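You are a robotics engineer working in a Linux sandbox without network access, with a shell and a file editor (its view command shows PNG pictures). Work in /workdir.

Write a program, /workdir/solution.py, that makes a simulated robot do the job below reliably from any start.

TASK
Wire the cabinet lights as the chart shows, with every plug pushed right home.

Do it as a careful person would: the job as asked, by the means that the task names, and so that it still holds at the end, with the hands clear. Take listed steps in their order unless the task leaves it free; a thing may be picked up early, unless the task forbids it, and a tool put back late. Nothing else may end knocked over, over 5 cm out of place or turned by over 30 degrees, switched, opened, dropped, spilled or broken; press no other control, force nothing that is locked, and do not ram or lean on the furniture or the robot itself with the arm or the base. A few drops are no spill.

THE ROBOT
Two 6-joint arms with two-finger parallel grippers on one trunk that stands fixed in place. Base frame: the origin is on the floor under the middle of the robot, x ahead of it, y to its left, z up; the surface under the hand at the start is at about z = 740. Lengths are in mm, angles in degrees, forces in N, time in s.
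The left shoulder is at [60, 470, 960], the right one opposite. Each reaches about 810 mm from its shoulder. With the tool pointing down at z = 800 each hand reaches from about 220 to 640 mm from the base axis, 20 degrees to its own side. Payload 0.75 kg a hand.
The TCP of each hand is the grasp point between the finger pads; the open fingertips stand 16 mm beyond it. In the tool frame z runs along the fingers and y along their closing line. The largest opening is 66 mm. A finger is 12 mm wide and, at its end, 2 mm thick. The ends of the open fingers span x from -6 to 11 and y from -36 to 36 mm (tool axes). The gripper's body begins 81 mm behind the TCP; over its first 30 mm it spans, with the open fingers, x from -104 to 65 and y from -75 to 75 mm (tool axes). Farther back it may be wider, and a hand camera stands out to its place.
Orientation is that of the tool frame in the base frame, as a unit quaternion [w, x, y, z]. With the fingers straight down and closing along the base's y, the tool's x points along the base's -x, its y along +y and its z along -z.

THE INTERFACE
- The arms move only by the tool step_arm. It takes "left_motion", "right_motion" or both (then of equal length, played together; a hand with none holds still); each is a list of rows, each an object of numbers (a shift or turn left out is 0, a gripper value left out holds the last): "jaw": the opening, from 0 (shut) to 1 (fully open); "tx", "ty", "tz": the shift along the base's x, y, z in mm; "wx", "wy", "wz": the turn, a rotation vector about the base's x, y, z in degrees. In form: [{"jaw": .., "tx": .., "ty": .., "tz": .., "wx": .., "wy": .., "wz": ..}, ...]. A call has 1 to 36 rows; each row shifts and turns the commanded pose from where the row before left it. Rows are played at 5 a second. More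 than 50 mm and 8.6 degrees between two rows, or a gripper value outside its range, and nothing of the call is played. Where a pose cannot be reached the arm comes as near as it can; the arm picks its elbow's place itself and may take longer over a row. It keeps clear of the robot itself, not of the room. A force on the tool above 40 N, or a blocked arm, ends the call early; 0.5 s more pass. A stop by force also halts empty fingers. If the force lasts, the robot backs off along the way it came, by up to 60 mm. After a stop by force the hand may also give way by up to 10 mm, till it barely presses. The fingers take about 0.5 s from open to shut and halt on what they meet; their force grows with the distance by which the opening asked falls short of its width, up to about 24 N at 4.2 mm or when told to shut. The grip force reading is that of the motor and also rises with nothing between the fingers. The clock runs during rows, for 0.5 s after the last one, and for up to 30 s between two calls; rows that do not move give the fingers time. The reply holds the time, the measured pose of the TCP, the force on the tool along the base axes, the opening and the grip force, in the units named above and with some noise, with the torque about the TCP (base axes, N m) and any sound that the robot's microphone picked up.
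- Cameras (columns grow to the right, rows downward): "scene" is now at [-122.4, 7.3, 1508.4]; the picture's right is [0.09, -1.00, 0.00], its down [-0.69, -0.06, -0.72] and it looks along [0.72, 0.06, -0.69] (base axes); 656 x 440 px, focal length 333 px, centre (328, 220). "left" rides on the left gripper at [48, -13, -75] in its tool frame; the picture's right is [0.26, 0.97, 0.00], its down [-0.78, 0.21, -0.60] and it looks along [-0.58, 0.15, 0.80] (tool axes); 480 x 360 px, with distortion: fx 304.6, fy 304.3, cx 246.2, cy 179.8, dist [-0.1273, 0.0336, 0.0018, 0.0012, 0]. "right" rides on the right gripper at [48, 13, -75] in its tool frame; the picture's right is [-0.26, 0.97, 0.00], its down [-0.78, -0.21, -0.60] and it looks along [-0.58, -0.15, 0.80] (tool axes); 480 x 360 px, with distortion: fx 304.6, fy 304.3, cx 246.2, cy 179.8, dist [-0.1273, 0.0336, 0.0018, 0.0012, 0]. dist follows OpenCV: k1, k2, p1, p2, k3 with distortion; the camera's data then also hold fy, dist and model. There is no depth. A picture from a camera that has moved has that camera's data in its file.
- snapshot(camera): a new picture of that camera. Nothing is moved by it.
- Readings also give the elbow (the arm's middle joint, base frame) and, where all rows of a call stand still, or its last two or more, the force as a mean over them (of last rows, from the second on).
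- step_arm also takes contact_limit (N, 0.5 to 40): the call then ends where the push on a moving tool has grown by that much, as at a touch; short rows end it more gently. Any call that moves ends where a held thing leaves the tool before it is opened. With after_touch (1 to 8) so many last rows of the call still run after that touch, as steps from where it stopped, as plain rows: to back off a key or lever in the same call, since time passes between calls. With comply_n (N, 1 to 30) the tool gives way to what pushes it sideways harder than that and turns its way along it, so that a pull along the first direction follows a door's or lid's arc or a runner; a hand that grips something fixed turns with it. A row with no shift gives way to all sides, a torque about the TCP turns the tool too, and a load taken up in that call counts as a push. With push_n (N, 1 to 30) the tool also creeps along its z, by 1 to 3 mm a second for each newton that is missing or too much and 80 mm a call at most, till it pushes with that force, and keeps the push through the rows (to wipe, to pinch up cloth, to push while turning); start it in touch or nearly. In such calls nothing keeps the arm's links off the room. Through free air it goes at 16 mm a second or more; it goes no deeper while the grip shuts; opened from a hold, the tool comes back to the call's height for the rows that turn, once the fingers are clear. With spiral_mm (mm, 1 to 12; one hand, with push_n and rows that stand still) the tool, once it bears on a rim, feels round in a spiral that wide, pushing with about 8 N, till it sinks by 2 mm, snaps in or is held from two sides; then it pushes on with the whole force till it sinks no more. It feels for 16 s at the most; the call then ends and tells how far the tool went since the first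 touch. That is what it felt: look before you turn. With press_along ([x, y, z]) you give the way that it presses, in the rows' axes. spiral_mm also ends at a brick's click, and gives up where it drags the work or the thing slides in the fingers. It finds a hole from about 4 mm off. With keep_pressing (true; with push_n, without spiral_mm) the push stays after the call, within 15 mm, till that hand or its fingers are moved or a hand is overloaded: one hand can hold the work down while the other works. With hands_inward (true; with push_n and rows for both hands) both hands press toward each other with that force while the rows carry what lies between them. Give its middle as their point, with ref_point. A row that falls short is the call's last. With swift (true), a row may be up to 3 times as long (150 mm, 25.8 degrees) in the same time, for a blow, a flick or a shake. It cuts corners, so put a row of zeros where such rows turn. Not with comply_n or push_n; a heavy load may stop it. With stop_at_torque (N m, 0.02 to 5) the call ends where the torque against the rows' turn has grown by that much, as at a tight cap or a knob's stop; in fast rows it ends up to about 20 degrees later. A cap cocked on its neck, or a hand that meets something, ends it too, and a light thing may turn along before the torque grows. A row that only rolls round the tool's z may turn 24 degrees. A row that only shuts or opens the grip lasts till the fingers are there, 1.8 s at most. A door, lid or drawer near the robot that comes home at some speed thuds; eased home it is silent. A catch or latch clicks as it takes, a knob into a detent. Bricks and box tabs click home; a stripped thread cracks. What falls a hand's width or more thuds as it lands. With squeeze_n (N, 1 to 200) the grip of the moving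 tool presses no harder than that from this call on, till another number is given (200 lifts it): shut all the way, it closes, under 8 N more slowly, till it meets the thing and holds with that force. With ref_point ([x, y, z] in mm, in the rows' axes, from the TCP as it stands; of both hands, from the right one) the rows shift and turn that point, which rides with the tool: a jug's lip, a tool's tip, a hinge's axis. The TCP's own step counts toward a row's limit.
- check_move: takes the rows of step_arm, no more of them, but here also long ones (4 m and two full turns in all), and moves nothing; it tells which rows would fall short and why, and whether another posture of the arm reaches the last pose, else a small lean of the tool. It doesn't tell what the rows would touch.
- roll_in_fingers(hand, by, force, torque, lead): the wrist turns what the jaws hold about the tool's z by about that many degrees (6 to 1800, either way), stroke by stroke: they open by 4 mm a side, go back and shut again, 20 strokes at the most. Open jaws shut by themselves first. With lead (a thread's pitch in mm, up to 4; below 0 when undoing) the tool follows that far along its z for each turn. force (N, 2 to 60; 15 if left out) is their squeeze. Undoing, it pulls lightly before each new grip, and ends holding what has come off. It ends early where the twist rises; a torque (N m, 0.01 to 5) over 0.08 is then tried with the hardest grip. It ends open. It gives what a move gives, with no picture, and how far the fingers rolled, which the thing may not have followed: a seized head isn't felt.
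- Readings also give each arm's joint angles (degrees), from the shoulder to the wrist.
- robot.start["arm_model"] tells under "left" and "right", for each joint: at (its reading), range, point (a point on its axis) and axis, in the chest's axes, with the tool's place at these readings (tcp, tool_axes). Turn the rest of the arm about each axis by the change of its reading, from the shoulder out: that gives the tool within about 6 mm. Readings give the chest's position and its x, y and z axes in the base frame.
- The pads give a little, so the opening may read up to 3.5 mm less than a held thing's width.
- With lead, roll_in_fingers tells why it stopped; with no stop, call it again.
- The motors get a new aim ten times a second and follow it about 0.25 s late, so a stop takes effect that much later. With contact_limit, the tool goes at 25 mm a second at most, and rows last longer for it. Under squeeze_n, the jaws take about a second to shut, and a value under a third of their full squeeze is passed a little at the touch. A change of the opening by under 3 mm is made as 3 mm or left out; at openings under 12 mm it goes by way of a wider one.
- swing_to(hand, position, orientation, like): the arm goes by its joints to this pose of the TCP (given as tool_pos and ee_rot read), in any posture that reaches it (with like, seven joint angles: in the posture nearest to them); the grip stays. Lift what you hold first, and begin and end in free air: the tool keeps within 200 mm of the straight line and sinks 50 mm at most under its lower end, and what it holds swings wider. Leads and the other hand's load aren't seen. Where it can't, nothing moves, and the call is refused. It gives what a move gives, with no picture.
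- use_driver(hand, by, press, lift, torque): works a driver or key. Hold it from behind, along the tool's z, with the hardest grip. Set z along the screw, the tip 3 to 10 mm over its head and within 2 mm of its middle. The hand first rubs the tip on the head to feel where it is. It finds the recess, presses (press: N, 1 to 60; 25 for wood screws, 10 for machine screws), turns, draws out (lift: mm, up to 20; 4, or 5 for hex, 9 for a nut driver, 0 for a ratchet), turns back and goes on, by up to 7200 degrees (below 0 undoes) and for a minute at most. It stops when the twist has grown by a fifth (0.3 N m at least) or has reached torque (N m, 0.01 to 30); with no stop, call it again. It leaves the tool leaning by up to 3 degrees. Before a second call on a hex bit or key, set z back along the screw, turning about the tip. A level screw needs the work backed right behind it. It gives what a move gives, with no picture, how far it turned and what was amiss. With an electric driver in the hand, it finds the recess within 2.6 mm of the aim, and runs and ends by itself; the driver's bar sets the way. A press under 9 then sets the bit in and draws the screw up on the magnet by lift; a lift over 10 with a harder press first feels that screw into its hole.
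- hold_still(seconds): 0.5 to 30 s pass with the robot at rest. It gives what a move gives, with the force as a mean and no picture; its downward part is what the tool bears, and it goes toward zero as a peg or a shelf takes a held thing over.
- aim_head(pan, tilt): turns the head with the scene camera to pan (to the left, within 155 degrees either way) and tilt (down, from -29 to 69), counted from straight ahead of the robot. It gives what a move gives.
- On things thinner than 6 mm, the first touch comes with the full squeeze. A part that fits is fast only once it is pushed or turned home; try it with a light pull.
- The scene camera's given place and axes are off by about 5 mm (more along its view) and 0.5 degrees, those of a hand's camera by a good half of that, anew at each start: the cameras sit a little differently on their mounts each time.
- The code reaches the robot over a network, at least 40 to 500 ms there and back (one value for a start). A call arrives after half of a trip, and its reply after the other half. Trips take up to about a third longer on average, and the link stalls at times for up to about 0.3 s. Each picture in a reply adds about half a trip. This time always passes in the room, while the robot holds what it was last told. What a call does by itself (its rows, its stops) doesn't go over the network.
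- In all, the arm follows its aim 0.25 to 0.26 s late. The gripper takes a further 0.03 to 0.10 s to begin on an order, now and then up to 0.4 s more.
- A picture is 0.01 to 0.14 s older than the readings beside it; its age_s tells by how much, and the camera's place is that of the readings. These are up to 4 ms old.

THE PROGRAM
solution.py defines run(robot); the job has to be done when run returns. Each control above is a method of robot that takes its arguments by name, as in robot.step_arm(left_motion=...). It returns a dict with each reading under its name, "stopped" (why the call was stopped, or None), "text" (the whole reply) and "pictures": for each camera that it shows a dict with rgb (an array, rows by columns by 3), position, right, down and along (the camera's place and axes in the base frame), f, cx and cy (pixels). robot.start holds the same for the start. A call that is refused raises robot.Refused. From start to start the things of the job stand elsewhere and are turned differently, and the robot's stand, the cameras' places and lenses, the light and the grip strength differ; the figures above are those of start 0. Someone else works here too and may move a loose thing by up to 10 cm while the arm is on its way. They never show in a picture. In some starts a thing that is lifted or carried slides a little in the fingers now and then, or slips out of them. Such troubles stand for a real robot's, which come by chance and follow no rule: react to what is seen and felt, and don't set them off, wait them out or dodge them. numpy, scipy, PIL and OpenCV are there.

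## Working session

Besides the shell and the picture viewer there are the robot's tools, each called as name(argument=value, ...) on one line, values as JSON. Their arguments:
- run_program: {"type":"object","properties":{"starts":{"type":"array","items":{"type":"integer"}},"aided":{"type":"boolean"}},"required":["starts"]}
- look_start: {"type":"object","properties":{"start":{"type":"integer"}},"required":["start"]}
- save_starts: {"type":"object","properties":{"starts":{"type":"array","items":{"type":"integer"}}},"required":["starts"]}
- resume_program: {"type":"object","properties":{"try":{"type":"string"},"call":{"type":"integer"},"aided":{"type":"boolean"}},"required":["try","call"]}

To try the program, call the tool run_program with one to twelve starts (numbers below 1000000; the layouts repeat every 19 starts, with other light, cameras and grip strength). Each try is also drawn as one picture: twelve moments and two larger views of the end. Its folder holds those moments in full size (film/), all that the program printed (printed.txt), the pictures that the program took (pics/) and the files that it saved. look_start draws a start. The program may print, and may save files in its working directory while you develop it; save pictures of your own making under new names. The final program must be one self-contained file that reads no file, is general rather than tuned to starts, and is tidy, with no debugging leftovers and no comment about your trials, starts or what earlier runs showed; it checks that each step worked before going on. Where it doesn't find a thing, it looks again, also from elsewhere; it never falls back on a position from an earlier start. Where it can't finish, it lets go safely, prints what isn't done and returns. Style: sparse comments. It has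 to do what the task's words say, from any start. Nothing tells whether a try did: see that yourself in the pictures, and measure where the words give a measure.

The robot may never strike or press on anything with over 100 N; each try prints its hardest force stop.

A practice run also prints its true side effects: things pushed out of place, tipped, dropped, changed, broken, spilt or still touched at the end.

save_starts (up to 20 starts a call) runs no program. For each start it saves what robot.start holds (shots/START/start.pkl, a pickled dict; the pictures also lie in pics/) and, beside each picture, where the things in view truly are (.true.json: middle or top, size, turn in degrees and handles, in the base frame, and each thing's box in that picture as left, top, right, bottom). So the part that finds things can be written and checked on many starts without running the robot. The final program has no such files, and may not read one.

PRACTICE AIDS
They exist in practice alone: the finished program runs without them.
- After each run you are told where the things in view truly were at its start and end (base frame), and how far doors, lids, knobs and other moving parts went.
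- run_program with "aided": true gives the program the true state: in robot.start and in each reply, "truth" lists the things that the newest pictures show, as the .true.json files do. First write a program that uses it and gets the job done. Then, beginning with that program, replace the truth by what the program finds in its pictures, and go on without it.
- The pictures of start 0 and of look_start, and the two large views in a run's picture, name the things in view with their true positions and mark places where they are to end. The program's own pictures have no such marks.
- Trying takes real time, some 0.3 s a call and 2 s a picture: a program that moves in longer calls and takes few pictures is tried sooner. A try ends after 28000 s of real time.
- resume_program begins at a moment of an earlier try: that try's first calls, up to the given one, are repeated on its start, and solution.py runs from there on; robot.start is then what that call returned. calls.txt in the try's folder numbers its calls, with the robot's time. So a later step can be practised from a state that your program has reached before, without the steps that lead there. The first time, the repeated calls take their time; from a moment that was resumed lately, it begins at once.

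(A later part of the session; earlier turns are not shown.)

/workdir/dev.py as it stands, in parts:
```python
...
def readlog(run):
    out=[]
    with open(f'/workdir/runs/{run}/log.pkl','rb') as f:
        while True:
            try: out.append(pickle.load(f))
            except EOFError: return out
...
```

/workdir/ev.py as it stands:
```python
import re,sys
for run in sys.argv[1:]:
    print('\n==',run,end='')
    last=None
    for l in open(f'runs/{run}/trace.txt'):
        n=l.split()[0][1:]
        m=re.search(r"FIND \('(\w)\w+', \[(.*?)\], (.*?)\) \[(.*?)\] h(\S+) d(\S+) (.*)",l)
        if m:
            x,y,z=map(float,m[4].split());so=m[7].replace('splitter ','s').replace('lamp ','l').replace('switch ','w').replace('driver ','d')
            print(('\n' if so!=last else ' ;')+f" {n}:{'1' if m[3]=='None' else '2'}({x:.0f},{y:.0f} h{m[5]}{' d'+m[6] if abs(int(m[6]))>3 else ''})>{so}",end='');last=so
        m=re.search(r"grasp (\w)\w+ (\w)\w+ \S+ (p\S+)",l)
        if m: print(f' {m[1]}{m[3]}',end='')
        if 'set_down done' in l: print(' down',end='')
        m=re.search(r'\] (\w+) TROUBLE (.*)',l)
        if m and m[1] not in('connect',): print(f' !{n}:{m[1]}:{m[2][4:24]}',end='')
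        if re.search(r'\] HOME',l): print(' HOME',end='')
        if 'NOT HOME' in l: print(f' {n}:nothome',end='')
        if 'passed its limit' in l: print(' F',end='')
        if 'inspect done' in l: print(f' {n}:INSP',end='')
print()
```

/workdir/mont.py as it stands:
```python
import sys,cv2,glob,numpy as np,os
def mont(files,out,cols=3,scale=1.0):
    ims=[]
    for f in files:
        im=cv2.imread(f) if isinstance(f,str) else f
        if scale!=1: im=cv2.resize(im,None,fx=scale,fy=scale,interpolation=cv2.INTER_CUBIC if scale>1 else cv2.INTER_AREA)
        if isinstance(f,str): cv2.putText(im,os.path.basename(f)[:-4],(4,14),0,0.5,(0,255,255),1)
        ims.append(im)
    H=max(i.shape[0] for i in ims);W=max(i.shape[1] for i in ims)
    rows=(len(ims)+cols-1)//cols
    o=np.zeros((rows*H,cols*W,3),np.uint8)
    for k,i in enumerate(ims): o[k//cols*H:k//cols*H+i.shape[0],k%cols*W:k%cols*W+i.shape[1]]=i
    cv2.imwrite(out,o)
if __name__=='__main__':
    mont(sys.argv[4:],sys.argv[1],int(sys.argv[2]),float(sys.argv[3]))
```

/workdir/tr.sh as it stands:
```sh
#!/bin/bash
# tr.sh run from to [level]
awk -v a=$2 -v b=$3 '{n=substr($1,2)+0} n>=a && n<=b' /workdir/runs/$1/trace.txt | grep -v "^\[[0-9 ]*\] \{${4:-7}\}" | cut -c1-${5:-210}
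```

```bash
cd /workdir && python ev.py 014_start{57,58,59,60,63,66,71,74} | cut -c1-420; ./tr.sh 014_start71 525 575 7 200
```

```text
== 014_start57
 11:1(211,240 h0)>wIN lp4 HOME
 65:2(154,179 h-23 d13)>dOUT !67:grasp:plug is not where it ; 87:2(18,208 h-180)>dOUT !90:grasp:plug is not where it ; 94:2(140,304 h42)>dOUT lp4 HOME
 140:1(213,94 h0)>sIN lp4 HOME
 183:2(112,102 h10)>wOUT lp4 HOME
 230:1(209,-194 h-1)>sA rp5 HOME
 311:2(153,-110 h17)>lA rp4 down ; 330:2(138,-108 h21)>lA rp4 down ; 345:2(141,-100 h26)>lA rp5 down ; 365:2(133,-101 h28)>lA rp4 down ; 381:2(135,-94 h30)>lA rp4 down ; 399:2(138,-114 h23)>lA rp4 down ; 415:2(140,-108 h23)>lA rp5 down ; 432:2(137,-107 h24)>lA rp4 down ; 451:2(137,-103 h25)>lA rp5 down ; 466:2(136,-100 h27)>lA rp5 down ; 481:2(135,-92 h30)>lA rp5 down 511:INSP
== 014_start58
 11:1(211,240 h-1)>wIN lp4 HOME
 79:2(145,302 h39)>dOUT lp4 HOME
 120:1(213,95 h-0)>sIN lp4 F HOME
 170:2(100,99 h14 d16)>wOUT lp4 down ; 188:2(130,93 h11 d13)>wOUT lp-1 HOME
 238:1(211,29 h-0)>lA lp7 HOME
 291:2(162,-62 h-25 d10)>sA rp8 down ; 310:2(162,-61 h-22 d8)>sA rp9 down ; 333:2(164,-53 h-19 d10)>sA rp9 down ; 353:2(164,-53 h-17 d10)>sA rp9 down ; 371:2(167,-52 h-17 d9)>sA rp11 down ; 386:2(167,-52 h-16 d9)>sA rp10 down ; 401:2(167,-52 h-16 d8)>sA rp11 down ; 417:2(167,-48 h-14 d9)>sA rp13 down ; 432:2(157,-49 h-14 d15)>sA rp15 down ; 450:2(159,-49 h-14 d13)>sA rp12 down ; 471:2(162,-43 h-11 d13)>sA rp17 down 5
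== 014_start59
 11:1(207,240 h-2 d13)>wIN lp4 HOME
 80:2(146,308 h41)>dOUT lp9 down ; 94:2(148,308 h41)>dOUT lp4 HOME
 141:1(211,94 h0)>sIN lp4 HOME
 186:2(102,103 h10)>wOUT lp4 HOME
 229:1(211,30 h1)>lA lp4 HOME
 309:2(164,-63 h-27 d17)>sA lp13 down ; 332:2(170,-62 h-25 d10)>sA lp16 down ; 351:2(172,-64 h-27 d7)>sA lp15 down ; 373:2(176,-66 h-29)>sA lp5 HOME
 448:1(203,-116 h10)>sB rp5 HOME
 494:2(175,-216 h-13)>lB rp4 HOME
 542:1(204,-260 h0)>lC rp4 HOME
 590:2(180,-353 h-32)>sC rp5 HOME 655:INSP
== 014_start60
 11:1(210,239 h-0)>wIN lp5 HOME
 53:2(139,303 h45)>dOUT lp4 HOME
 101:1(212,95 h-0)>sIN lp5 F HOME
 143:2(145,131 h24 d8)>wOUT lp4 HOME
 185:1(210,-114 h-0)>lA rp5 HOME
 229:2(114,-81 h-21 d23)>sA rp7 HOME
 303:1(211,-260 h-2)>sB rp5 HOME
 348:2(146,-240 h-50)>lB rp6 HOME
 413:1(210,-51 h0)>sC rp4 HOME
 461:2(142,19 h51)>lC rp5 HOME 528:INSP
== 014_start63
 11:1(211,239 h0)>wIN lp4 !28:carry_over:plug lies askew in t down
 36:1(144,290 h50)>dOUT lp8 F HOME
 103:2(182,196 h-16 d20)>wIN lp2 HOME
 154:1(212,95 h-0)>sIN lp25 down ; 171:1(183,96 h10)>sIN lp19 down ; 187:1(171,105 h22)>sIN lp19 F F F F F F 237:nothome F F F F F F 265:nothome
 272:2(108,138 h31 d4)>wOUT lp4 HOME
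 328:1(209,-114 h-2)>lA rp11 F F !500:enter:pin does not find th down
 511:1(140,-104 h-6 d20)>sA rp4 HOME
 619:2(118,-109 h36 d12)>lA rp15 !633:carry_over:right hand was stopp down ; 639:2(135,-104 h19)>lA rp12 689:nothome
 701:1(211,-260 h-2)>sB rp5 F F F F 777:nothome HOME
 806:2(157,-254 h-52 d7)>lB rp6 HOME
 865:1(9,-286 h92 d49)>lC !871:grasp:plug is not where it ; 891:1(9,-324 h-95 d11)>lC !893:grasp:plug is not where it
 915:1(210,-51 h-1)>sC rp31 down ; 939:1(170,-48 h17)>sC rp12 HOME
 988:2(139,16 h50)>lC rp17 HOME F F 1069:nothome 1095:INSP
 1134:2(-21,-30 h111)>sIN !1136:grasp:plug is not where it !1139:overlook:right hand was stopp !1139:find:right hand was stopp !1183:find:oose black plug is t ; 1191:2(-40,-29 h165)>sIN !1194:settle:right hand was stopp !1194:grasp:right hand was stopp !1197:overlook:right hand was stopp !1197:find:right hand was stopp ; 1228:2(13,202 h-64 d13)>sIN !1230:grasp:plug is not where it !1273:find:oose black plug is t !131
== 014_start66
 11:1(209,238 h0)>wIN lp5 HOME
 71:2(146,303 h39)>dOUT lp5 HOME
 119:1(211,95 h0)>sIN lp17 F F F F F F 164:nothome F F F F F 196:nothome
 199:2(111,108 h10)>wOUT lp4 HOME
 248:1(210,-115 h-0)>lA rp25 down
 274:1(154,-128 h-16)>sA rp7 F HOME
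 325:2(94,-151 h-7)>lA rp4 down ; 342:2(131,-145 h-19 d13)>lA rp10 down ; 362:2(131,-141 h-19 d13)>lA rp13 down ; 384:2(131,-141 h-20 d13)>lA rp12 down ; 404:2(132,-141 h-20 d11)>lA rp13 down ; 424:2(132,-142 h-21 d14)>lA rp12 down ; 445:2(133,-143 h-23 d10)>lA rp9 down ; 460:2(136,-139 h-21 d10)>lA rp10 down ; 480:2(134,-136 h-20 d11)>lA rp11 down ; 503:2(136,-136 h-20 d10)>lA rp13 down F F F F F 555:nothome 572:INS
== 014_start71
 11:1(208,240 h-1)>wIN lp4 HOME
 56:2(142,295 h37)>dOUT lp4 HOME
 101:1(211,95 h-0)>sIN lp4 HOME
 144:2(112,102 h10)>wOUT lp4 HOME
 192:1(210,-116 h0)>lA lp38 down ; 218:1(210,28 h-2)>lA lp4 HOME
 279:2(178,-59 h-41)>sA lp11 HOME
 328:1(208,-259 h-2)>sB rp15 F F F HOME
 390:2(129,-254 h-14 d10)>lB rp8 HOME
 449:1(209,-195 h0)>sC rp29 down ; 473:1(134,-151 h58)>sC rp17 HOME
 537:2(72,-186 h3 d62)>lC !542:grasp:plug is not where it !544:let_go:right hand was stopp !546:let_go:right hand was stopp !548:let_go:right hand was stopp !549:overlook:right hand was stopp !549:find:right hand was stopp !551:let_go:right hand was stopp !553:let_go:right hand was stopp !555:let_go:right hand was stopp !556:overlook:right hand was stopp !556:find:right hand was stopp !558:let_go:right hand was stopp
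== 014_start74
 11:1(210,240 h-1)>wIN lp5 HOME
 67:2(134,301 h44)>dOUT lp5 HOME
 113:1(212,94 h0)>sIN lp5 HOME
 158:2(109,103 h10)>wOUT lp5 F F F F F F 209:nothome
 221:1(211,30 h1)>lA lp5 HOME
 276:2(159,-68 h-19)>sA lp5 HOME
 347:1(210,-116 h1)>sB lp35 down ; 371:1(132,-151 h-48)>sB lp14 F HOME
 417:2(171,-196 h-38)>lB lp34 down ; 439:2(116,-225 h-66)>lB lp30 down ; 467:2(130,-221 h-56)>lB lp29 down ; 494:2(130,-219 h-58)>lB lp29 down ; 520:2(128,-220 h-58)>lB lp28 down ; 543:2(134,-219 h-53)>lB lp27 down ; 569:2(127,-191 h-61)>lB lp25 down ; 593:2(138,-160 h-54)>lB lp17 down ; 612:2(130,-157 h-58)>lB lp16 down ; 630:2(137,-126 h-52)>lB lp11 down 665:INSP
[525 902]     look True 0.69 held [-1.7  0.4  9.9] tip [   7.7 -125.7   12.5] h-0 d2 | err [-0.3  0.5  0.5] true d-1
[525 902] enter done
[526 906]    press right 15 [368.3, 12.0, 782.3] [-18.18, -13.5, 3.2] heard: snap
[527 906]     look True 0.69 held [-1.7  0.4  9.9] tip [  12.9 -125.3   12.3] h0 d3 | err [-1.   0.5  0.7] true d0
[528 908]    press right 1 [368.3, 11.8, 782.3] [-8.78, 9.67, 5.4]
[530 912] HOME splitter C
[533 920] plugs 0.0 [-12.8 -56.    6.5] h179 d0 0.80 79 []; [-12.4  65.1   6.5] h-6 d-7 0.77 3 [];
[533 920] plugs 24.6
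[533 920] plugs -18.0 [289.9  84.1  -6.1] h82 d6 0.51 63 [];
[535 936] plugs 0.0
[535 936] plugs 24.6
[535 936] plugs -18.0
[537 945] plugs 0.0 [  71.9 -186.5    9. ] h3 d62 1.00 77 [3]; [ -12.6 -125.7   10.1] h-0 d-1 0.98 28 []; [-12.2 -56.2   6.5] h1 d-0 0.88 46 []; [-12.1 -90.8   6.5] h1 d-0 0.83 34 [];
[537 945] FIND ('white', ['lamp C'], 'splitter C') [  71.9 -186.5    9. ] h3 d62 lamp C
[542 960] grasp TROUBLE the plug is not where it was
[542 960] connect TROUBLE the plug is not where it was
[544 963]    !! right right hand out of reach, approached as far as the arm can: row 2 (row 2: joint 2, 5 at its end (1 is at the shoulder); short by 11.0 mm and 0.0 degrees)
[544 963] let_go TROUBLE the right hand was stopped on its way
[546 966]    !! right right hand out of reach, approached as far as the arm can: row 1 (row 1: joint 5 at its end (1 is at the shoulder); short by 12.0 mm and 0.0 degrees)
[546 966] let_go TROUBLE the right hand was stopped on its way
[548 968]    !! right right hand out of reach, approached as far as the arm can: row 1 (row 1: joint 5 at its end (1 is at the shoulder); short by 13.0 mm and 0.0 degrees)
[548 968] let_go TROUBLE the right hand was stopped on its way
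[549 970]    !! right right hand out of reach, approached as far as the arm can: row 1 (row 1: joint 5 at its end (1 is at the shoulder); short by 10.0 mm and 0.0 degrees)
[549 970] overlook TROUBLE the right hand was stopped on its way
[549 970] find TROUBLE the right hand was stopped on its way
[549 970] connect TROUBLE the right hand was stopped on its way
[551 972]    !! right right hand out of reach, approached as far as the arm can: row 1 (row 1: joint 5 at its end (1 is at the shoulder); short by 12.0 mm and 1.0 degrees)
[551 972] let_go TROUBLE the right hand was stopped on its way
[553 975]    !! right right hand out of reach, approached as far as the arm can: row 1 (row 1: joint 5 at its end (1 is at the shoulder); short by 14.0 mm and 0.0 degrees)
[553 975] let_go TROUBLE the right hand was stopped on its way
[555 977]    !! right right hand out of reach, approached as far as the arm can: row 1 (row 1: joint 5 at its end (1 is at the shoulder); short by 14.0 mm and 0.0 degrees)
[555 977] let_go TROUBLE the right hand was stopped on its way
[556 978]    !! right right hand out of reach, approached as far as the arm can: row 1 (row 1: joint 5 at its end (1 is at the shoulder); short by 26.0 mm and 0.0 degrees)
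[556 978] overlook TROUBLE the right hand was stopped on its way
[556 978] find TROUBLE the right hand was stopped on its way
[556 978] connect TROUBLE the right hand was stopped on its way
[558 981]    !! right right hand out of reach, approached as far as the arm can: row 1 (row 1: joint 5 at its end (1 is at the shoulder); short by 11.0 mm and 1.0 degrees)
[558 981] let_go TROUBLE the right hand was stopped on its way
[560 983]    !! right right hand out of reach, approached as far as the arm can: row 1 (row 1: joint 5 at its end (1 is at the shoulder); short by 11.0 mm and 1.0 degrees)
[560 983] let_go TROUBLE the right hand was stopped on its way
[562 986]    !! right right hand out of reach, approached as far as the arm can: row 1 (row 1: joint 5 at its end (1 is at the shoulder); short by 15.0 mm and 0.0 degrees)
[562 986] let_go TROUBLE the right hand was stopped on its way
[563 987]    !! right right hand out of reach, approached as far as the arm can: row 1 (row 1: joint 5 at its end (1 is at the shoulder); short by 13.0 mm and 1.0 degrees)
[563 987] overlook TROUBLE the right hand was stopped on its way
[563 987] find TROUBLE the right hand was stopped on its way
[563 987] connect TROUBLE the right hand was stopped on its way
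[565 990]    !! right right hand out of reach, approached as far as the arm can: row 1 (row 1: joint 5 at its end (1 is at the shoulder); short by 12.0 mm and 2.0 degrees)
[565 990] let_go TROUBLE the right hand was stopped on its way
[567 992]    !! right right hand out of reach, approached as far as the arm can: row 1 (row 1: joint 5 at its end (1 is at the shoulder); short by 11.0 mm and 1.0 degrees)
[567 992] let_go TROUBLE the right hand was stopped on its way
[567 992] let_go done
[569 995] plugs 0.0 [  81.7 -162.1    6.5] h-88 d0 0.83 15 [];
[569 995] plugs 24.6
[569 995] plugs -18.0
[571 1007] plugs 0.0
[571 1007] plugs 24.6
[571 1007] plugs -18.0
[573 1016] plugs 0.0 [ -12.6 -211.1    6.5] h-0 d0 1.00 31 []; [-12.5 -54.8   6.5] h1 d0 0.89 17 [];
[573 1016] FIND ('white', ['lamp C'], 'splitter C') [  81.7 -162.1    6.5] h-88 d0 lamp C
[575 1025]   measure [  80.5 -161.1   12.8] h-84 d9 | err [1.7 1.9 1.5] true d11
```

```bash
cd /workdir && python - <<'E'
from dev import readlog
import json
L=readlog('014_start71')
print(json.dumps(L[0][2]['arm_model']['right']))
for n in list(range(538,552))+[566,567,568,569,570]:
    name,k,o=L[n]
    if name=='snapshot': continue
    rows=k.get('right_motion') or k.get('left_motion')
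    import numpy as np
    s=np.array([[r.get(q,0) for q in ('tx','ty','tz','wx','wy','wz')] for r in rows]).sum(0)
    print(n,'R' if 'right_motion' in k else 'L',len(rows),s.round(0),o['right_tool_pos'],o['right_joint angles'])
print(L[544][2]['text'])
E
```

```text
{"at": [-30.05, 2.39, 0.0, 91.29, -0.1, 88.51, -29.95], "range": [[-175.0, 175.0], [-104.0, 70.0], [0.0, 0.0], [2.0, 178.0], [-175.0, 175.0], [-105.0, 126.0], [-175.0, 175.0]], "point": [[60.0, -470.0, -48.1], [60.0, -470.0, 0.0], [60.0, -470.0, 0.0], [122.3, -506.1, 297.3], [295.1, -606.0, 284.4], [381.5, -656.0, 278.0], [377.9, -654.1, 173.3]], "axis": [[0.0, 0.0, 1.0], [0.5008, 0.8656, 0.0], [0.0, 0.0, 0.0], [0.5008, 0.8656, 0.0], [0.8638, -0.4997, -0.0643], [0.5007, 0.8656, -0.0018], [-0.034, 0.0176, -0.9993]], "slides": [false, false, false, false, false, false, false], "tcp": [374.8, -652.5, 78.4], "tool_axes": [[-0.9994, 0.0021, 0.0333], [0.0027, 0.9998, 0.0175], [-0.0332, 0.0176, -0.9993]]}
538 L 16 [-19. 391.  81.  -2. -23.  -2.] [327.3, -430.9, 1026.4] [6.6, -15.0, 0.0, 112.5, 2.3, 84.6, 8.4]
539 R 15 [ 77. 392. -90.  -0.   0.   2.] [404.9, -41.3, 934.9] [50.3, 43.8, 0.0, 46.4, 2.4, 89.9, 50.3]
541 R 13 [ -40. -109. -117.   -2.   58.    3.] [363.1, -149.6, 821.7] [34.3, 65.6, 0.0, 45.8, 32.8, 120.1, 35.8]
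543 R 3 [0. 0. 0. 0. 0. 0.] [364.1, -149.3, 821.1] [34.3, 65.8, 0.0, 45.4, 32.8, 120.1, 35.8]
544 R 3 [28. -4. 23. -0.  0. -0.] [381.9, -153.1, 836.7] [33.0, 68.0, 0.0, 37.6, 33.8, 125.1, 38.2]
545 R 3 [0. 0. 0. 0. 0. 0.] [382.4, -153.2, 836.8] [32.9, 68.1, 0.0, 37.3, 33.8, 125.2, 38.2]
546 R 3 [ 18. -11.  23.  -0.   0.  -0.] [383.2, -155.0, 837.6] [32.7, 68.1, 0.0, 37.3, 33.8, 125.5, 38.2]
547 R 3 [0. 0. 0. 0. 0. 0.] [383.3, -155.1, 837.7] [32.7, 68.1, 0.0, 37.2, 33.8, 125.5, 38.2]
548 R 3 [ 18. -10.  24.   0.  -0.   0.] [383.9, -156.4, 838.1] [32.5, 68.1, 0.0, 37.2, 33.8, 125.8, 38.2]
549 R 13 [ 44. 100. 111.   3. -59.   0.] [381.2, -159.7, 844.4] [32.4, 66.4, 0.0, 39.9, 33.7, 125.5, 38.5]
550 R 3 [0. 0. 0. 0. 0. 0.] [381.4, -159.7, 845.2] [32.4, 66.3, 0.0, 39.8, 33.7, 125.6, 38.6]
551 R 3 [ 21. -12.  15.  -0.   1.  -0.] [382.0, -160.3, 845.6] [32.3, 66.3, 0.0, 39.8, 33.7, 125.7, 38.6]
566 R 3 [0. 0. 0. 0. 0. 0.] [387.5, -168.8, 873.6] [31.0, 61.6, 0.0, 43.0, 33.6, 125.7, 38.4]
567 R 3 [22. -8. 13. -1.  1.  0.] [387.7, -168.9, 873.8] [30.9, 61.5, 0.0, 43.0, 33.6, 125.7, 38.4]
568 R 11 [ 39. 115.  75.   2. -59.   2.] [430.3, -53.7, 942.7] [48.1, 46.4, 0.0, 40.0, 0.6, 93.8, 43.9]
570 R 5 [ 13.   4.  -4.   1. -18.  -4.] [442.4, -50.0, 938.5] [52.4, 37.2, 0.0, 59.4, -14.0, 72.3, 54.2]
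time_s: 963.3
left_tool_pos: [323.5, 424.1, 1025.8]
left_ee_rot: [0.0, 0.023, 0.999, -0.044]
left_ft_force: [4.5, -1.2, -0.1]
left_moment: [-0.04, -0.08, 0.08]
left_opening: 65.7
left_grasp_force: 0.1
left_joint angles: [6.1, -17.2, 0.0, 114.8, 5.1, 82.1, 2.7]
left_elbow: [28.1, 473.2, 1264.0]
right_tool_pos: [381.9, -153.1, 836.7]
right_ee_rot: [-0.499, -0.009, 0.866, -0.005]
right_ft_force: [-16.3, -9.5, 2.3]
right_moment: [0.09, -0.26, -0.11]
right_opening: 25.5
right_grasp_force: 0.0
right_joint angles: [33.0, 68.0, 0.0, 37.6, 33.8, 125.1, 38.2]
right_elbow: [311.9, -307.0, 1017.1]
right hand out of reach, approached as far as the arm can: row 2 (row 2: joint 2, 5 at its end (1 is at the shoulder); short by 11.0 mm and 0.0 degrees)
right joints allow a turn about the tool's z of: [130.0, -210.0]
chest position: [-0.1, -0.0, 960.1]
chest axes: [[1.0, 0.0, 0.0], [0.0, 1.0, 0.0], [0.0, 0.0, 1.0]]
head pan, tilt: [12.8, 36.4]
stops so far: 3, the hardest at 40 N
```

```bash
cd /workdir && ./tr.sh 014_start63 215 266 5 175 | grep -v "passed its limit.*xxx" | sed 's/(the readings.*//; s/the force on the tool passed its limit at 40 N/F40/' ; python - <<'E'
from dev import readlog
import numpy as np
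L=readlog('014_start63')
for n in list(range(222,236))+list(range(250,264)):
    name,k,o=L[n]
    if name=='snapshot': continue
    h='left' if 'left_motion' in k else 'right'
    print(n,h,k.get('push_n'),o[h+'_ft_force'],o[h+'_tool_pos'],o[h+'_joint angles'],round(o['time_s'],1))
E
```

```text
[222 368]    press left 7 [348.1, -40.7, 782.1] [-8.3, 8.55, 0.95]
[223 368] enter done
[224 374]    press left 15 [362.4, -40.6, 781.4] [-17.95, 14.2, 2.88]
[225 377]    press left 21 [363.9, -41.0, 781.3] [-23.8, 13.68, 5.72] stopped in row 9 (left hand): F40 
[227 379]    press left 18 [364.3, -41.1, 781.2] None stopped in row 6 (left hand): F40 
[228 381]    press left 25 [364.6, -41.1, 781.0] [-11.83, 15.72, 3.11] stopped in row 5 (left hand): F40 
[230 383]    press left 19 [365.0, -41.2, 780.8] None stopped in row 5 (left hand): F40 
[231 385]    press left 27 [365.1, -41.2, 780.8] [-11.45, 16.12, 2.0] stopped in row 5 (left hand): F40 
[233 387]    press left 27 [365.4, -41.4, 780.9] [-13.0, 18.59, 2.32] stopped in row 5 (left hand): F40 
[235 390]    press left 1 [365.5, -41.5, 781.2] [-7.45, 12.52, -0.09]
[237 393] NOT HOME splitter IN
[242 404] depth splitter IN 28.014836873550863
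[251 420]    press left 20 [482.3, 154.8, 771.0] [3.5, 1.95, 15.95]
[251 420] hold_panel done
[252 423]    press right 15 [364.3, -31.3, 779.1] [-19.57, -13.89, 6.23]
[253 425]    press right 21 [364.9, -31.2, 778.4] [-25.14, -13.69, 5.3] stopped in row 4 (right hand): F40 
[255 427]    press right 18 [365.8, -31.1, 777.5] None stopped in row 6 (right hand): F40 
[256 429]    press right 25 [366.6, -31.3, 776.9] [-13.55, -13.99, 4.03] stopped in row 5 (right hand): F40 
[258 431]    press right 19 [367.5, -31.2, 776.1] None stopped in row 5 (right hand): F40 
[259 433]    press right 27 [368.5, -31.9, 775.3] [-12.61, -13.19, 2.67] stopped in row 5 (right hand): F40 
[261 436]    press right 27 [369.1, -31.7, 774.9] [-12.55, -12.83, 2.73] stopped in row 5 (right hand): F40 
[263 438]    press right 1 [369.0, -32.2, 775.2] [-2.83, -2.93, 1.23]
[265 441] NOT HOME splitter IN
[265 441] secure done
222 left 7 [-11.8, 16.4, -0.9] [348.1, -40.7, 782.1] [66.7, 54.9, 0.0, 57.4, -20.8, 61.6, 75.9] 368.5
224 left 15 [-21.3, 17.3, 1.3] [362.4, -40.6, 781.4] [64.9, 56.5, 0.0, 53.9, -18.9, 62.9, 72.0] 373.9
225 left 21 [4.0, -10.9, 4.2] [363.9, -41.0, 781.3] [64.6, 57.3, 0.0, 52.3, -17.8, 64.2, 71.1] 376.6
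227 left 18 [4.5, -11.6, 4.6] [364.3, -41.1, 781.2] [64.3, 58.3, 0.0, 49.9, -16.5, 66.4, 70.0] 379.1
228 left 25 [1.6, -4.6, 3.6] [364.6, -41.1, 781.0] [64.0, 59.7, 0.0, 47.0, -15.3, 69.2, 68.9] 380.8
230 left 19 [5.6, -13.0, 5.0] [365.0, -41.2, 780.8] [63.7, 61.2, 0.0, 43.8, -14.3, 72.0, 67.8] 383.2
231 left 27 [6.8, -13.9, 5.3] [365.1, -41.2, 780.8] [63.5, 62.9, 0.0, 40.2, -13.4, 75.1, 66.9] 384.9
233 left 27 [3.9, -8.2, 2.6] [365.4, -41.4, 780.9] [63.3, 65.1, 0.0, 35.6, -12.6, 78.8, 65.9] 387.2
235 left 1 [-14.2, 23.4, -0.5] [365.5, -41.5, 781.2] [63.2, 65.7, 0.0, 34.3, -12.4, 79.8, 65.7] 389.6
250 left None [-8.1, 5.0, 3.2] [480.3, 159.7, 779.8] [28.6, 41.5, 0.0, 86.0, 30.2, 45.5, 9.1] 416.4
251 left 20 [9.7, -0.3, 19.0] [482.3, 154.8, 771.0] [28.9, 41.7, 0.0, 88.6, 34.2, 39.8, 5.7] 419.7
252 right 15 [-16.8, -3.4, 5.8] [364.3, -31.3, 779.1] [57.5, 47.0, 0.0, 71.7, -7.1, 58.6, 53.5] 423.3
253 right 21 [4.9, 8.9, 5.5] [364.9, -31.2, 778.4] [57.3, 47.6, 0.0, 70.6, -6.4, 59.8, 52.7] 424.9
255 right 18 [4.0, 5.5, 5.3] [365.8, -31.1, 777.5] [57.0, 49.2, 0.0, 67.3, -5.5, 63.5, 52.1] 427.3
256 right 25 [5.8, 8.0, 5.2] [366.6, -31.3, 776.9] [56.6, 50.9, 0.0, 64.2, -4.4, 67.0, 51.2] 429.1
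258 right 19 [5.0, 7.8, 4.7] [367.5, -31.2, 776.1] [56.2, 52.7, 0.0, 60.7, -3.7, 70.8, 50.8] 431.4
259 right 27 [7.9, 10.3, 5.7] [368.5, -31.9, 775.3] [55.9, 54.5, 0.0, 57.5, -2.8, 74.3, 50.2] 433.1
261 right 27 [7.2, 11.2, 4.1] [369.1, -31.7, 774.9] [55.6, 56.3, 0.0, 54.1, -2.2, 77.7, 49.8] 435.5
263 right 1 [-13.2, -16.4, -1.6] [369.0, -32.2, 775.2] [55.6, 56.2, 0.0, 54.2, -2.3, 77.7, 49.7] 437.9
```

```bash
cd /workdir && cat ins.py | head -30; for r in 014_start63 014_start66 014_start74 014_start58 014_start60; do echo == $r; awk '/enter done/{on=1} on{print} /HOME/{on=0}' runs/$r/trace.txt | grep -v "      fi\|settle" | sed 's/(the readings.*//; s/the force on the tool passed its limit at 40 N/F40/; s/stopped in row/row/; s/ (left hand)//; s/ (right hand)//; s/held \[[^]]*\]//; s/hand out of reach.*/OOR/' | awk '/HOME/{c++} c<4' | cut -c1-130; done
```

```text
import re,sys,numpy as np
num=lambda s:np.array(s.split(),float)
for run in sys.argv[1:]:
    st=None
    for l in open(f'runs/{run}/trace.txt'):
        if 'FIND' in l: kind='black' if "'black'" in l else 'white';sock=l.split(' d')[-1].split(' ',1)[1].strip()
        if 'hold_panel done' in l: st=dict(t=float(l.split()[1][:-1]),touch=0,first=None,sp=0,n=l.split()[0])
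        if st is None: continue
        m=re.search(r'look \w+ (\S+) held.*tip \[(.*?)\] h(\S+) d(\S+) \| err \[(.*?)\] true d(\S+)',l)
        if m and st['first'] is None and num(m[2])[0]>-2.6:
            e=num(m[5]);dd=float(m[6])-float(m[4]);arm=(33 if kind=='black' else 25)
            st['first']=f"tipz err {e[2]+arm*np.sin(np.radians(dd)):+.1f} x {e[0]:+.1f} y {e[1]:+.1f} dip {dd:+.0f} sh {m[1]}"
        st['touch']+='TOUCH' in l;st['sp']+='first touch' in l
        if 'enter done' in l or 'TROUBLE' in l:
            print(run[4:],st['n'],kind[0],f'{sock:11}',st['first'],'touch',st['touch'],'spiral',st['sp'],'%.0fs'%(float(l.split()[1][:-1])-st['t']),'FAIL'*('TROUBLE' in l));st=None
== 014_start63
[85 137] enter done
[86 142]    press left 15 [356.2, 233.8, 778.2] [-19.62, 6.44, 5.85]
[87 145]    press left 21 [358.9, 233.8, 778.4] [-27.8, 7.21, 6.16]
[88 145]     look True 0.80  tip [ 19.4 249.7  13.4] h-0 d-2 | err [ 1.4 -0.2 -0.5] true d-1
[89 152]    press left 18 [359.3, 233.7, 778.1] [-26.75, 5.47, 5.55]
[90 155]    press left 25 [368.4, 234.0, 778.3] [-31.84, 7.15, 5.7]
[91 155]     look True 0.56  tip [ 28.6 249.6  13. ] h-1 d-1 | err [ 1.7 -0.1 -0.7] true d-1
[92 158]    press left 19 [368.3, 234.0, 778.5] None heard: snap row 8: F40 
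[93 158]     look True 0.56  tip [ 28.6 249.6  12.9] h-0 d-1 | err [ 1.6 -0.2 -0.7] true d-1
[94 161]    press left 1 [368.2, 234.0, 778.6] [-4.55, 2.47, 1.12]
[96 164] HOME driver OUT
[146 247] enter done
[147 251]    press left 15 [366.4, 155.9, 782.5] [-17.71, 9.27, 4.03] heard: snap
[148 251]     look True 0.61  tip [ 29.  171.2  12.1] h-0 d3 | err [ 0.1 -0.7  0.7] true d0
[149 254]    press left 1 [366.2, 156.2, 782.1] [-6.66, -1.84, 8.69]
[151 258] HOME switch IN
[223 368] enter done
[224 374]    press left 15 [362.4, -40.6, 781.4] [-17.95, 14.2, 2.88]
[225 377]    press left 21 [363.9, -41.0, 781.3] [-23.8, 13.68, 5.72] row 9: F40 
[226 377]     look True 0.56  tip [ 27.  -24.7  18.5] h-0 d-7 | err [-0.8 -0.6  1.5] true d0
[227 379]    press left 18 [364.3, -41.1, 781.2] None row 6: F40 
[228 381]    press left 25 [364.6, -41.1, 781.0] [-11.83, 15.72, 3.11] row 5: F40 
[229 381]     look True 0.54  tip [ 27.  -24.3  18.2] h0 d-7 | err [-0.8  0.6  1.4] true d0
[230 383]    press left 19 [365.0, -41.2, 780.8] None row 5: F40 
[231 385]    press left 27 [365.1, -41.2, 780.8] [-11.45, 16.12, 2.0] row 5: F40 
[232 385]     look True 0.38  tip [ 27.1 -24.3  16.1] h0 d-4 | err [-0.8  0.5  0.7] true d0
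[233 387]    press left 27 [365.4, -41.4, 780.9] [-13.0, 18.59, 2.32] row 5: F40 
[234 387]     look True 0.39  tip [ 27.1 -24.3  15.1] h0 d-3 | err [-0.9  0.5  0.5] true d0
[235 390]    press left 1 [365.5, -41.5, 781.2] [-7.45, 12.52, -0.09]
[237 393] NOT HOME splitter IN
[315 521] enter done
[316 525]    press left 15 [361.6, 121.6, 773.3] [-15.97, 9.41, 4.64]
[317 528]    press left 21 [369.0, 121.9, 773.5] [-26.31, 11.31, 5.04] heard: snap
[318 528]     look True 0.40  tip [ 30.7 137.1  13.2] h-1 d-2 | err [ 1.7 -0.3 -1.2] true d0
[319 531]    press left 1 [369.0, 122.3, 773.4] [-8.76, -6.09, 5.62]
== 014_start66
[63 95] enter done
[64 99]    press left 15 [379.5, 197.1, 781.7] [-15.67, 6.75, 4.78] heard: snap
[65 99]     look True 0.11  tip [ 30.3 171.5  11.7] h-0 d0 | err [ 0.3 -0.3 -1.1] true d0
[66 102]    press left 1 [379.5, 197.6, 781.4] [-5.63, -1.27, 8.14]
[68 105] HOME switch IN
[111 181] enter done
[112 185]    press left 15 [379.2, 275.5, 781.3] [-19.46, 5.48, 4.82] heard: snap
[113 185]     look True 0.63  tip [ 29.4 249.2  12.5] h0 d2 | err [-0.6 -0.8  0.4] true d0
[114 188]    press left 1 [379.1, 276.0, 781.0] [-5.85, -1.42, 6.76]
[116 191] HOME driver OUT
[150 246] enter done
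[151 250]    press left 15 [366.0, 6.0, 780.4] [-15.6, 11.98, 4.92]
[152 252]    press left 21 [366.5, 5.6, 780.8] [-24.3, 14.14, 6.89] row 5: F40 
[153 252]     look True 0.33  tip [ 20.3 -24.9   9.6] h-0 d2 | err [ 0.4 -0.8 -2. ] true d0
[154 255]    press left 18 [366.5, 4.8, 781.2] None row 6: F40 
[155 257]    press left 25 [366.6, 3.9, 781.6] [-12.28, 13.59, 3.74] row 5: F40 
[156 257]     look True 0.29  tip [ 20.  -24.7   7.2] h0 d6 | err [ 0.1 -0.9 -2.5] true d0
[157 259]    press left 19 [367.0, 3.1, 781.6] None row 6: F40 
[158 261]    press left 27 [367.3, 2.5, 781.8] [-12.09, 13.49, 2.69] row 5: F40 
[159 261]     look True 0.53  tip [ 19.9 -24.6  12.5] h0 d-1 | err [-0.1 -0.7 -1. ] true d0
[160 264]    press left 27 [367.3, 1.7, 782.2] [-12.19, 13.4, 1.97] row 5: F40 
[161 264]     look True 0.64  tip [ 19.7 -24.6  13.5] h0 d-2 | err [-0.3 -0.6 -0.8] true d0
[162 266]    press left 1 [367.3, 1.7, 782.5] [-3.11, 3.8, 0.91]
[164 270] NOT HOME splitter IN
[232 378] enter done
[233 383]    press left 15 [371.3, 161.8, 781.4] [-17.86, 8.91, 5.66]
[234 387]    press left 21 [381.8, 161.4, 782.0] [-26.5, 9.83, 6.2] heard: snap
[235 387]     look True 0.24  tip [ 30.8 138.   10.1] h-0 d3 | err [ 1.8  0.2 -1.4] true d0
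[236 389]    press left 1 [381.6, 162.4, 781.5] [-6.89, -6.17, 5.75]
== 014_start74
[44 58] enter done
[45 62]    press left 15 [366.8, 341.2, 782.1] [-22.24, 4.45, 3.4]
[46 65]    press left 21 [377.0, 341.3, 781.5] [-29.0, 5.63, 6.5] heard: snap
[47 65]     look True 0.22  tip [ 31.  172.   12.2] h0 d0 | err [ 1.  -0.1 -0.7] true d0
[48 67]    press left 1 [376.7, 341.5, 781.3] [-7.96, -0.05, 5.19]
[50 70] HOME switch IN
[104 164] enter done
[105 167]    press left 15 [370.2, 420.6, 783.8] [-21.01, 1.4, 5.55]
[106 170]    press left 21 [378.8, 420.1, 784.1] [-30.14, 0.96, 6.33] heard: snap
[107 170]     look True 0.65  tip [ 30.  250.   10.1] h0 d4 | err [ 0.  -0.2 -0.8] true d0
[108 172]    press left 1 [378.4, 420.4, 783.9] [-8.15, -1.06, 4.96]
[110 175] HOME driver OUT
[149 223] enter done
[150 227]    press left 15 [366.5, 143.8, 784.1] [-18.43, 11.26, 5.23]
[151 230]    press left 21 [378.0, 143.7, 784.2] [-26.84, 11.71, 5.63] heard: snap
[152 230]     look True 0.81  tip [ 30.1 -24.5  10.5] h-0 d3 | err [ 0.2 -0.3 -1. ] true d0
[153 232]    press left 1 [377.7, 144.0, 784.0] [-8.64, -5.07, 6.56]
[155 235] HOME splitter IN
[195 288] enter done
[196 292]    press left 15 [382.8, 307.6, 783.8] [-21.13, 2.15, 7.47]
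[197 293]    press left 21 [382.5, 307.3, 784.0] [-29.05, 1.4, 5.81] row 4: F40 
[198 293]     look True 0.37  tip [ 28.9 137.6  12.1] h-0 d4 | err [-1.1 -0.4  1.3] true d1
[199 295]    press left 18 [382.5, 307.2, 784.2] None row 5: F40 
[200 296]    press left 25 [382.6, 307.1, 784.6] [-18.73, 5.79, 6.44] row 5: F40 
[201 296]     look True 0.27  tip [ 27.8 137.7  10.1] h-0 d8 | err [-1.9 -0.2  1.7] true d1
[202 298]    press left 19 [382.6, 307.0, 784.7] None row 6: F40 
[203 300]    press left 27 [382.7, 306.8, 785.0] [-18.48, 6.0, 6.24] row 5: F40 
[204 300]     look True 0.11  tip [ 26.7 137.6   8. ] h-0 d12 | err [-2.5 -0.2  2.1] true d1
[205 302]    press left 27 [382.9, 306.4, 785.1] [-17.41, 5.55, 6.35] row 5: F40 
[206 302]     look True 0.02  tip [ 26.2 137.3   7.1] h-1 d15 | err [-2.8 -0.4  2.4] true d1
[207 304]    press left 1 [382.8, 306.4, 785.2] [-3.32, 1.22, 4.21]
== 014_start58
[67 92] enter done
[68 96]    press left 15 [276.1, 187.5, 780.8] [-16.0, 6.95, 3.53] heard: snap
[69 96]     look True 0.21  tip [ 29.  171.5  12.6] h-0 d3 | err [-1.  -0.3  1.2] true d1
[70 98]    press left 1 [276.1, 186.9, 780.2] [-7.53, 0.2, 7.41]
[72 101] HOME switch IN
[111 168] enter done
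[112 172]    press left 15 [263.2, 265.9, 779.1] [-17.15, 4.04, 6.61]
[113 176]    press left 21 [276.8, 266.0, 779.8] [-24.1, 3.79, 5.9] heard: snap
[114 176]     look True 0.60  tip [ 29.9 249.9  10.9] h-0 d2 | err [-0.1 -1.  -0.8] true d0
[115 178]    press left 1 [276.4, 265.5, 779.6] [-8.55, -2.19, 9.1]
[117 181] HOME driver OUT
[158 235] enter done
[159 239]    press left 15 [262.9, -8.7, 780.2] [-16.68, 14.71, 5.2]
[160 243]    press left 21 [265.3, -8.4, 780.6] [-24.69, 15.98, 4.84]
[161 243]     look True 0.51  tip [ 18.9 -24.6  11.2] h-1 d2 | err [-0.1 -1.  -0.5] true d-1
[162 248]    press left 18 [266.1, -8.8, 780.5] None row 21: F40 
[163 251]    press left 25 [276.0, -8.1, 780.8] [-21.26, 16.75, 4.01] heard: snap
[164 251]     look True 0.55  tip [ 28.9 -25.3  15.5] h-2 d-3 | err [ 0.  -1.3  0.6] true d1
[165 253]    press left 1 [276.5, -7.9, 780.2] [-11.29, -8.68, 5.76]
[167 256] HOME splitter IN
[223 336] enter done
[224 340]    press left 15 [253.5, 153.9, 785.2] [-18.48, 7.96, 4.57]
[225 343]    press left 21 [254.3, 153.5, 785.4] [-26.1, 10.04, 5.58]
[226 343]     look True 0.20  tip [  8.3 138.   10.6] h-1 d2 | err [-1.6  0.3  0.9] true d-4
[227 350]    press left 18 [254.7, 153.5, 785.5] [-22.39, 4.5, 7.46]
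[228 353]    press left 25 [277.2, 154.4, 787.9] [-25.72, 9.3, 5.58] heard: snap
[229 353]     look True 0.46  tip [ 30.8 137.9   8.2] h-1 d2 | err [ 0.8  0.2 -3.8] true d-1
[230 355]    press left 1 [276.8, 154.3, 787.9] [-9.65, -3.49, 7.41]
== 014_start60
[44 61] enter done
[45 65]    press left 15 [278.6, 145.4, 780.1] [-13.44, 8.18, 4.8]
[46 68]    press left 21 [281.5, 145.5, 780.1] [-25.21, 9.08, 5.06] heard: snap
[47 68]     look True 0.30  tip [ 29.8 171.4  11.5] h-0 d2 | err [-0.1 -0.4 -0.4] true d0
[48 70]    press left 1 [281.3, 145.7, 779.7] [-8.84, -5.09, 5.5]
[50 74] HOME switch IN
[92 132] enter done
[93 136]    press left 15 [270.0, 224.4, 780.1] [-18.37, 4.72, 4.35]
[94 140]    press left 21 [280.0, 224.1, 779.9] [-24.13, 5.45, 5.7] heard: snap
[95 140]     look True 0.64  tip [ 29.  248.8  15.5] h-2 d-3 | err [-0.9 -1.2  1.1] true d0
[96 142]    press left 1 [279.9, 224.2, 779.4] [-8.27, -4.4, 5.97]
[98 145] HOME driver OUT
[135 188] enter done
[136 192]    press left 15 [282.1, -50.1, 779.6] [-13.75, 17.78, 4.37] heard: snap
[137 192]     look True 0.66  tip [ 29.7 -25.   12.2] h-1 d1 | err [-0.3 -0.6 -0.1] true d0
[138 194]    press left 1 [282.1, -50.0, 779.2] [-6.98, -4.0, 6.92]
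[140 197] HOME splitter IN
[174 243] enter done
[175 247]    press left 15 [270.3, 111.5, 779.3] [-14.29, 10.64, 5.45]
[176 251]    press left 21 [281.2, 111.3, 778.4] [-22.87, 10.61, 5.47] heard: snap
[177 251]     look True 0.30  tip [ 31.2 137.5   9.4] h-1 d1 | err [ 1.2  0.1 -2.8] true d0
[178 253]    press left 1 [281.1, 111.7, 778.0] [-9.34, -4.95, 5.07]
```

```bash
cd /workdir && cat vw.py | head -40; python - <<'E'
from dev import readlog
import numpy as np, cv2
L=readlog('014_start63')
ims=[]
for n in (221,226,234,242,245,260):
    while L[n][0]!='snapshot': n-=1
    o=L[n][2];p=list(o['pictures'].values())[0]
    im=p['rgb'].copy();cv2.putText(im,str(n),(5,20),0,0.7,(255,0,0),2);ims.append(im)
    T=o['truth'];c=[t for t in T if t['name']=='light panel'][0]['centre'];org=np.array([c[0]-63,c[1]+10,758])
    print(n,[(np.array(t['centre'])-org).round(1).tolist() for t in T if t['name']=='black plug'],c)
cv2.imwrite('v/a.png',np.vstack([np.hstack(ims[:3]),np.hstack(ims[3:])])[...,::-1])
E
```

```text
import pickle,numpy as np,cv2
from core import *
from dev import readlog
from mont import mont
np.set_printoptions(precision=2,suppress=True,linewidth=200)
def views(run):
    L=readlog(run);out=[]
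    with open(f'/workdir/runs/{run}/views.pkl','rb') as f:
        while True:
            try: n,tag,kind,what,cam,bits=pickle.load(f)
            except EOFError: return out
            m=n
            while m>0 and L[m][0]!='snapshot': m-=1
            out.append((n,tag,kind,what,Lazy(L[m][2],cam,bits)))
class Lazy:
    def __init__(s,o,cam,bits): s.o,s.cam,s.bits=o,cam,bits
    def __call__(s):
        v=View(list(s.o['pictures'].values())[0]);v.camera=s.cam.copy()
        v.clear=np.unpackbits(s.bits)[:v.clear.size].reshape(v.clear.shape).astype(np.float32);return v
def overlay(v,kind,P,box=None,s=3,label=''):
    T=inverse(v.camera)@P
    U=v.pixels(carry(T,plug_outline(kind,T).point))
    if box is None:
        c=(U.min(0)+U.max(0))/2;box=(int(np.clip(c[0]-60,0,360)),int(np.clip(c[1]-85,0,190)),120,170)
    x0,y0,w,h=box
    im=cv2.resize(v.rgb[y0:y0+h,x0:x0+w,::-1].astype(np.uint8),None,fx=s,fy=s,interpolation=cv2.INTER_CUBIC)
    for u in U: cv2.circle(im,tuple((((u-[x0,y0])*s+.5*(s-1))*16).astype(int)),14,(0,0,255),-1,cv2.LINE_AA,4)
    cv2.putText(im,label,(4,14),0,0.5,(0,255,255),1)
    return im
if __name__=='__main__':
    import sys
    ims=[]
    for spec in sys.argv[1:]:
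        run,calls=spec.split(':');V=views(run)
        for c in map(int,calls.split(',')):
            W=[w for w in V if w[0]==c and w[1] in ('measure','fit','look','__init__')]
            n,tag,kind,(g,P,sh),v=max(W,key=lambda w:w[3][2])
            ims.append(overlay(v(),kind,P,label=f'{run[9:]}:{c} {tag} {sh:.2f}'))
    mont(ims,'v/a.png',4)
221 [[-4.0, 172.0, 13.0], [133.0, 132.0, 6.0], [-32.0, -24.0, 11.0]] [444.0, -27.0, 762.0]
226 [[-4.0, 172.0, 13.0], [123.0, 142.0, 6.0], [-5.0, -24.0, 13.0]] [444.0, -27.0, 762.0]
234 [[-4.0, 172.0, 13.0], [122.0, 143.0, 8.0], [-5.0, -25.0, 13.0]] [444.0, -27.0, 762.0]
242 [[-4.0, 172.0, 13.0], [122.0, 143.0, 8.0], [-5.0, -25.0, 13.0]] [444.0, -27.0, 762.0]
242 [[-4.0, 172.0, 13.0], [122.0, 143.0, 8.0], [-5.0, -25.0, 13.0]] [444.0, -27.0, 762.0]
260 [[-4.0, 172.0, 13.0], [120.0, 146.0, 9.0], [-5.0, -24.0, 13.0]] [444.0, -27.0, 762.0]
```

View /workdir/v/a.png

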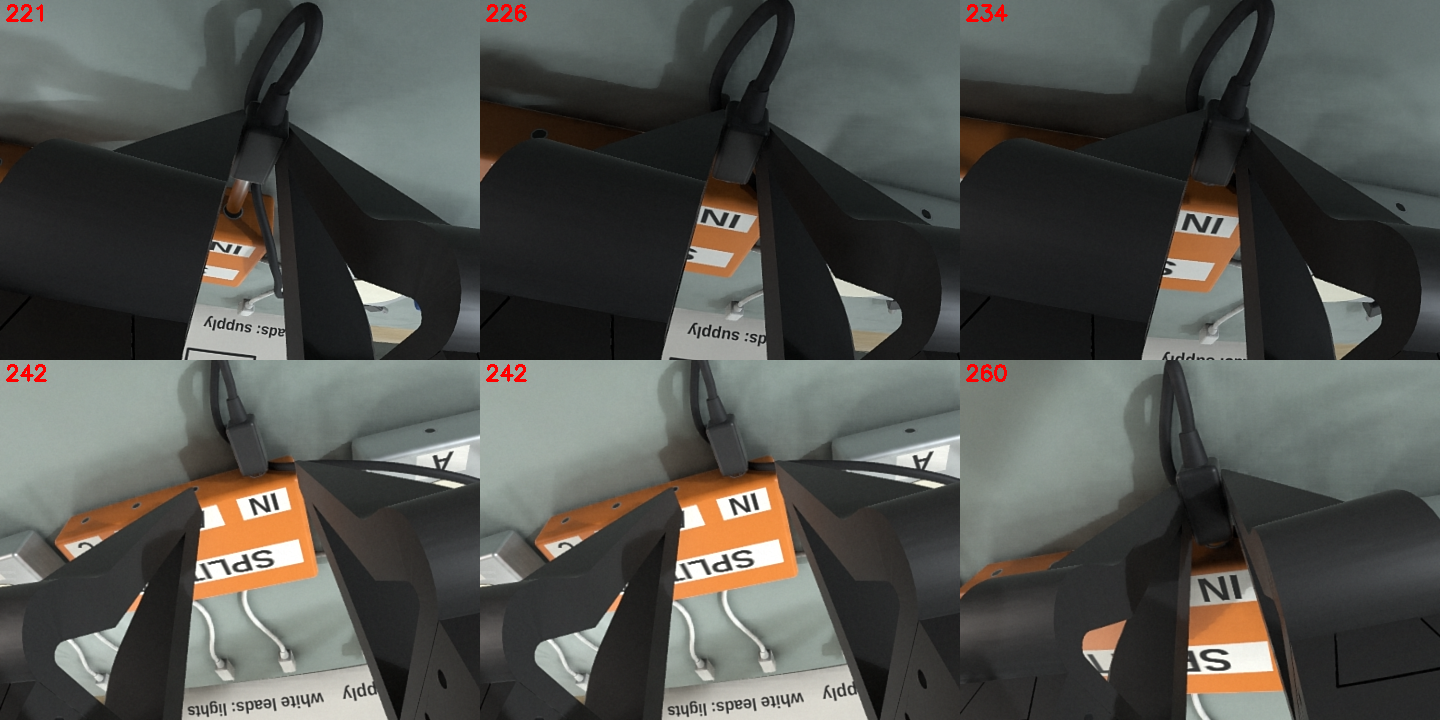

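```bash
cd /workdir && cat > pv.py <<'E'
import sys
from dev import readlog
import numpy as np, cv2
ims=[]
for spec in sys.argv[1:]:
    run,calls=spec.split(':');L=readlog(run)
    for n in map(int,calls.split(',')):
        while L[n][0]!='snapshot': n-=1
        o=L[n][2];p=list(o['pictures'].values())[0]
        im=cv2.resize(p['rgb'],(480,360));cv2.putText(im,f'{run[9:]}:{n}',(5,20),0,0.7,(255,0,0),2);ims.append(im)
while len(ims)%3: ims.append(ims[0]*0)
cv2.imwrite('v/a.png',np.vstack([np.hstack(ims[i:i+3]) for i in range(0,len(ims),3)])[...,::-1])
E
python pv.py 014_start66:149,161,169,195 014_start63:500,689; ./tr.sh 014_start66 165 197 5 150 | sed 's/(the readings.*//; s/the force on the tool passed its limit at 40 N/F40/'
```

```text
[171 281] depth splitter IN 20.288388285365585
[182 299]    press right 20 [323.1, -200.1, 772.0] [1.95, -2.59, 18.29]
[182 299] hold_panel done
[183 303]    press left 15 [368.2, 1.8, 781.0] [-17.77, 10.49, 7.01]
[184 304]    press left 21 [368.1, 1.3, 781.7] [-25.75, 13.42, 4.66] stopped in row 3 (left hand): F40 (the
[186 307]    press left 18 [368.4, 0.6, 782.0] None stopped in row 6 (left hand): F40 
[187 309]    press left 25 [368.6, 0.2, 782.2] [-12.26, 13.88, 1.88] stopped in row 5 (left hand): F40 (the
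[189 311]    press left 19 [369.1, -0.0, 782.3] None stopped in row 5 (left hand): F40 
[190 313]    press left 27 [372.2, -1.6, 782.4] [-13.36, 15.51, 1.72] stopped in row 5 (left hand): F40 (th
[192 315]    press left 27 [372.4, -1.9, 783.6] [-13.94, 16.88, -3.14] left hand out of reach, approached as far as the arm can: row 3 (row 3: joint 2
[194 318]    press left 1 [372.6, -1.6, 782.5] [-1.02, -1.48, 1.36]
[196 321] NOT HOME splitter IN
[196 321] secure done
```

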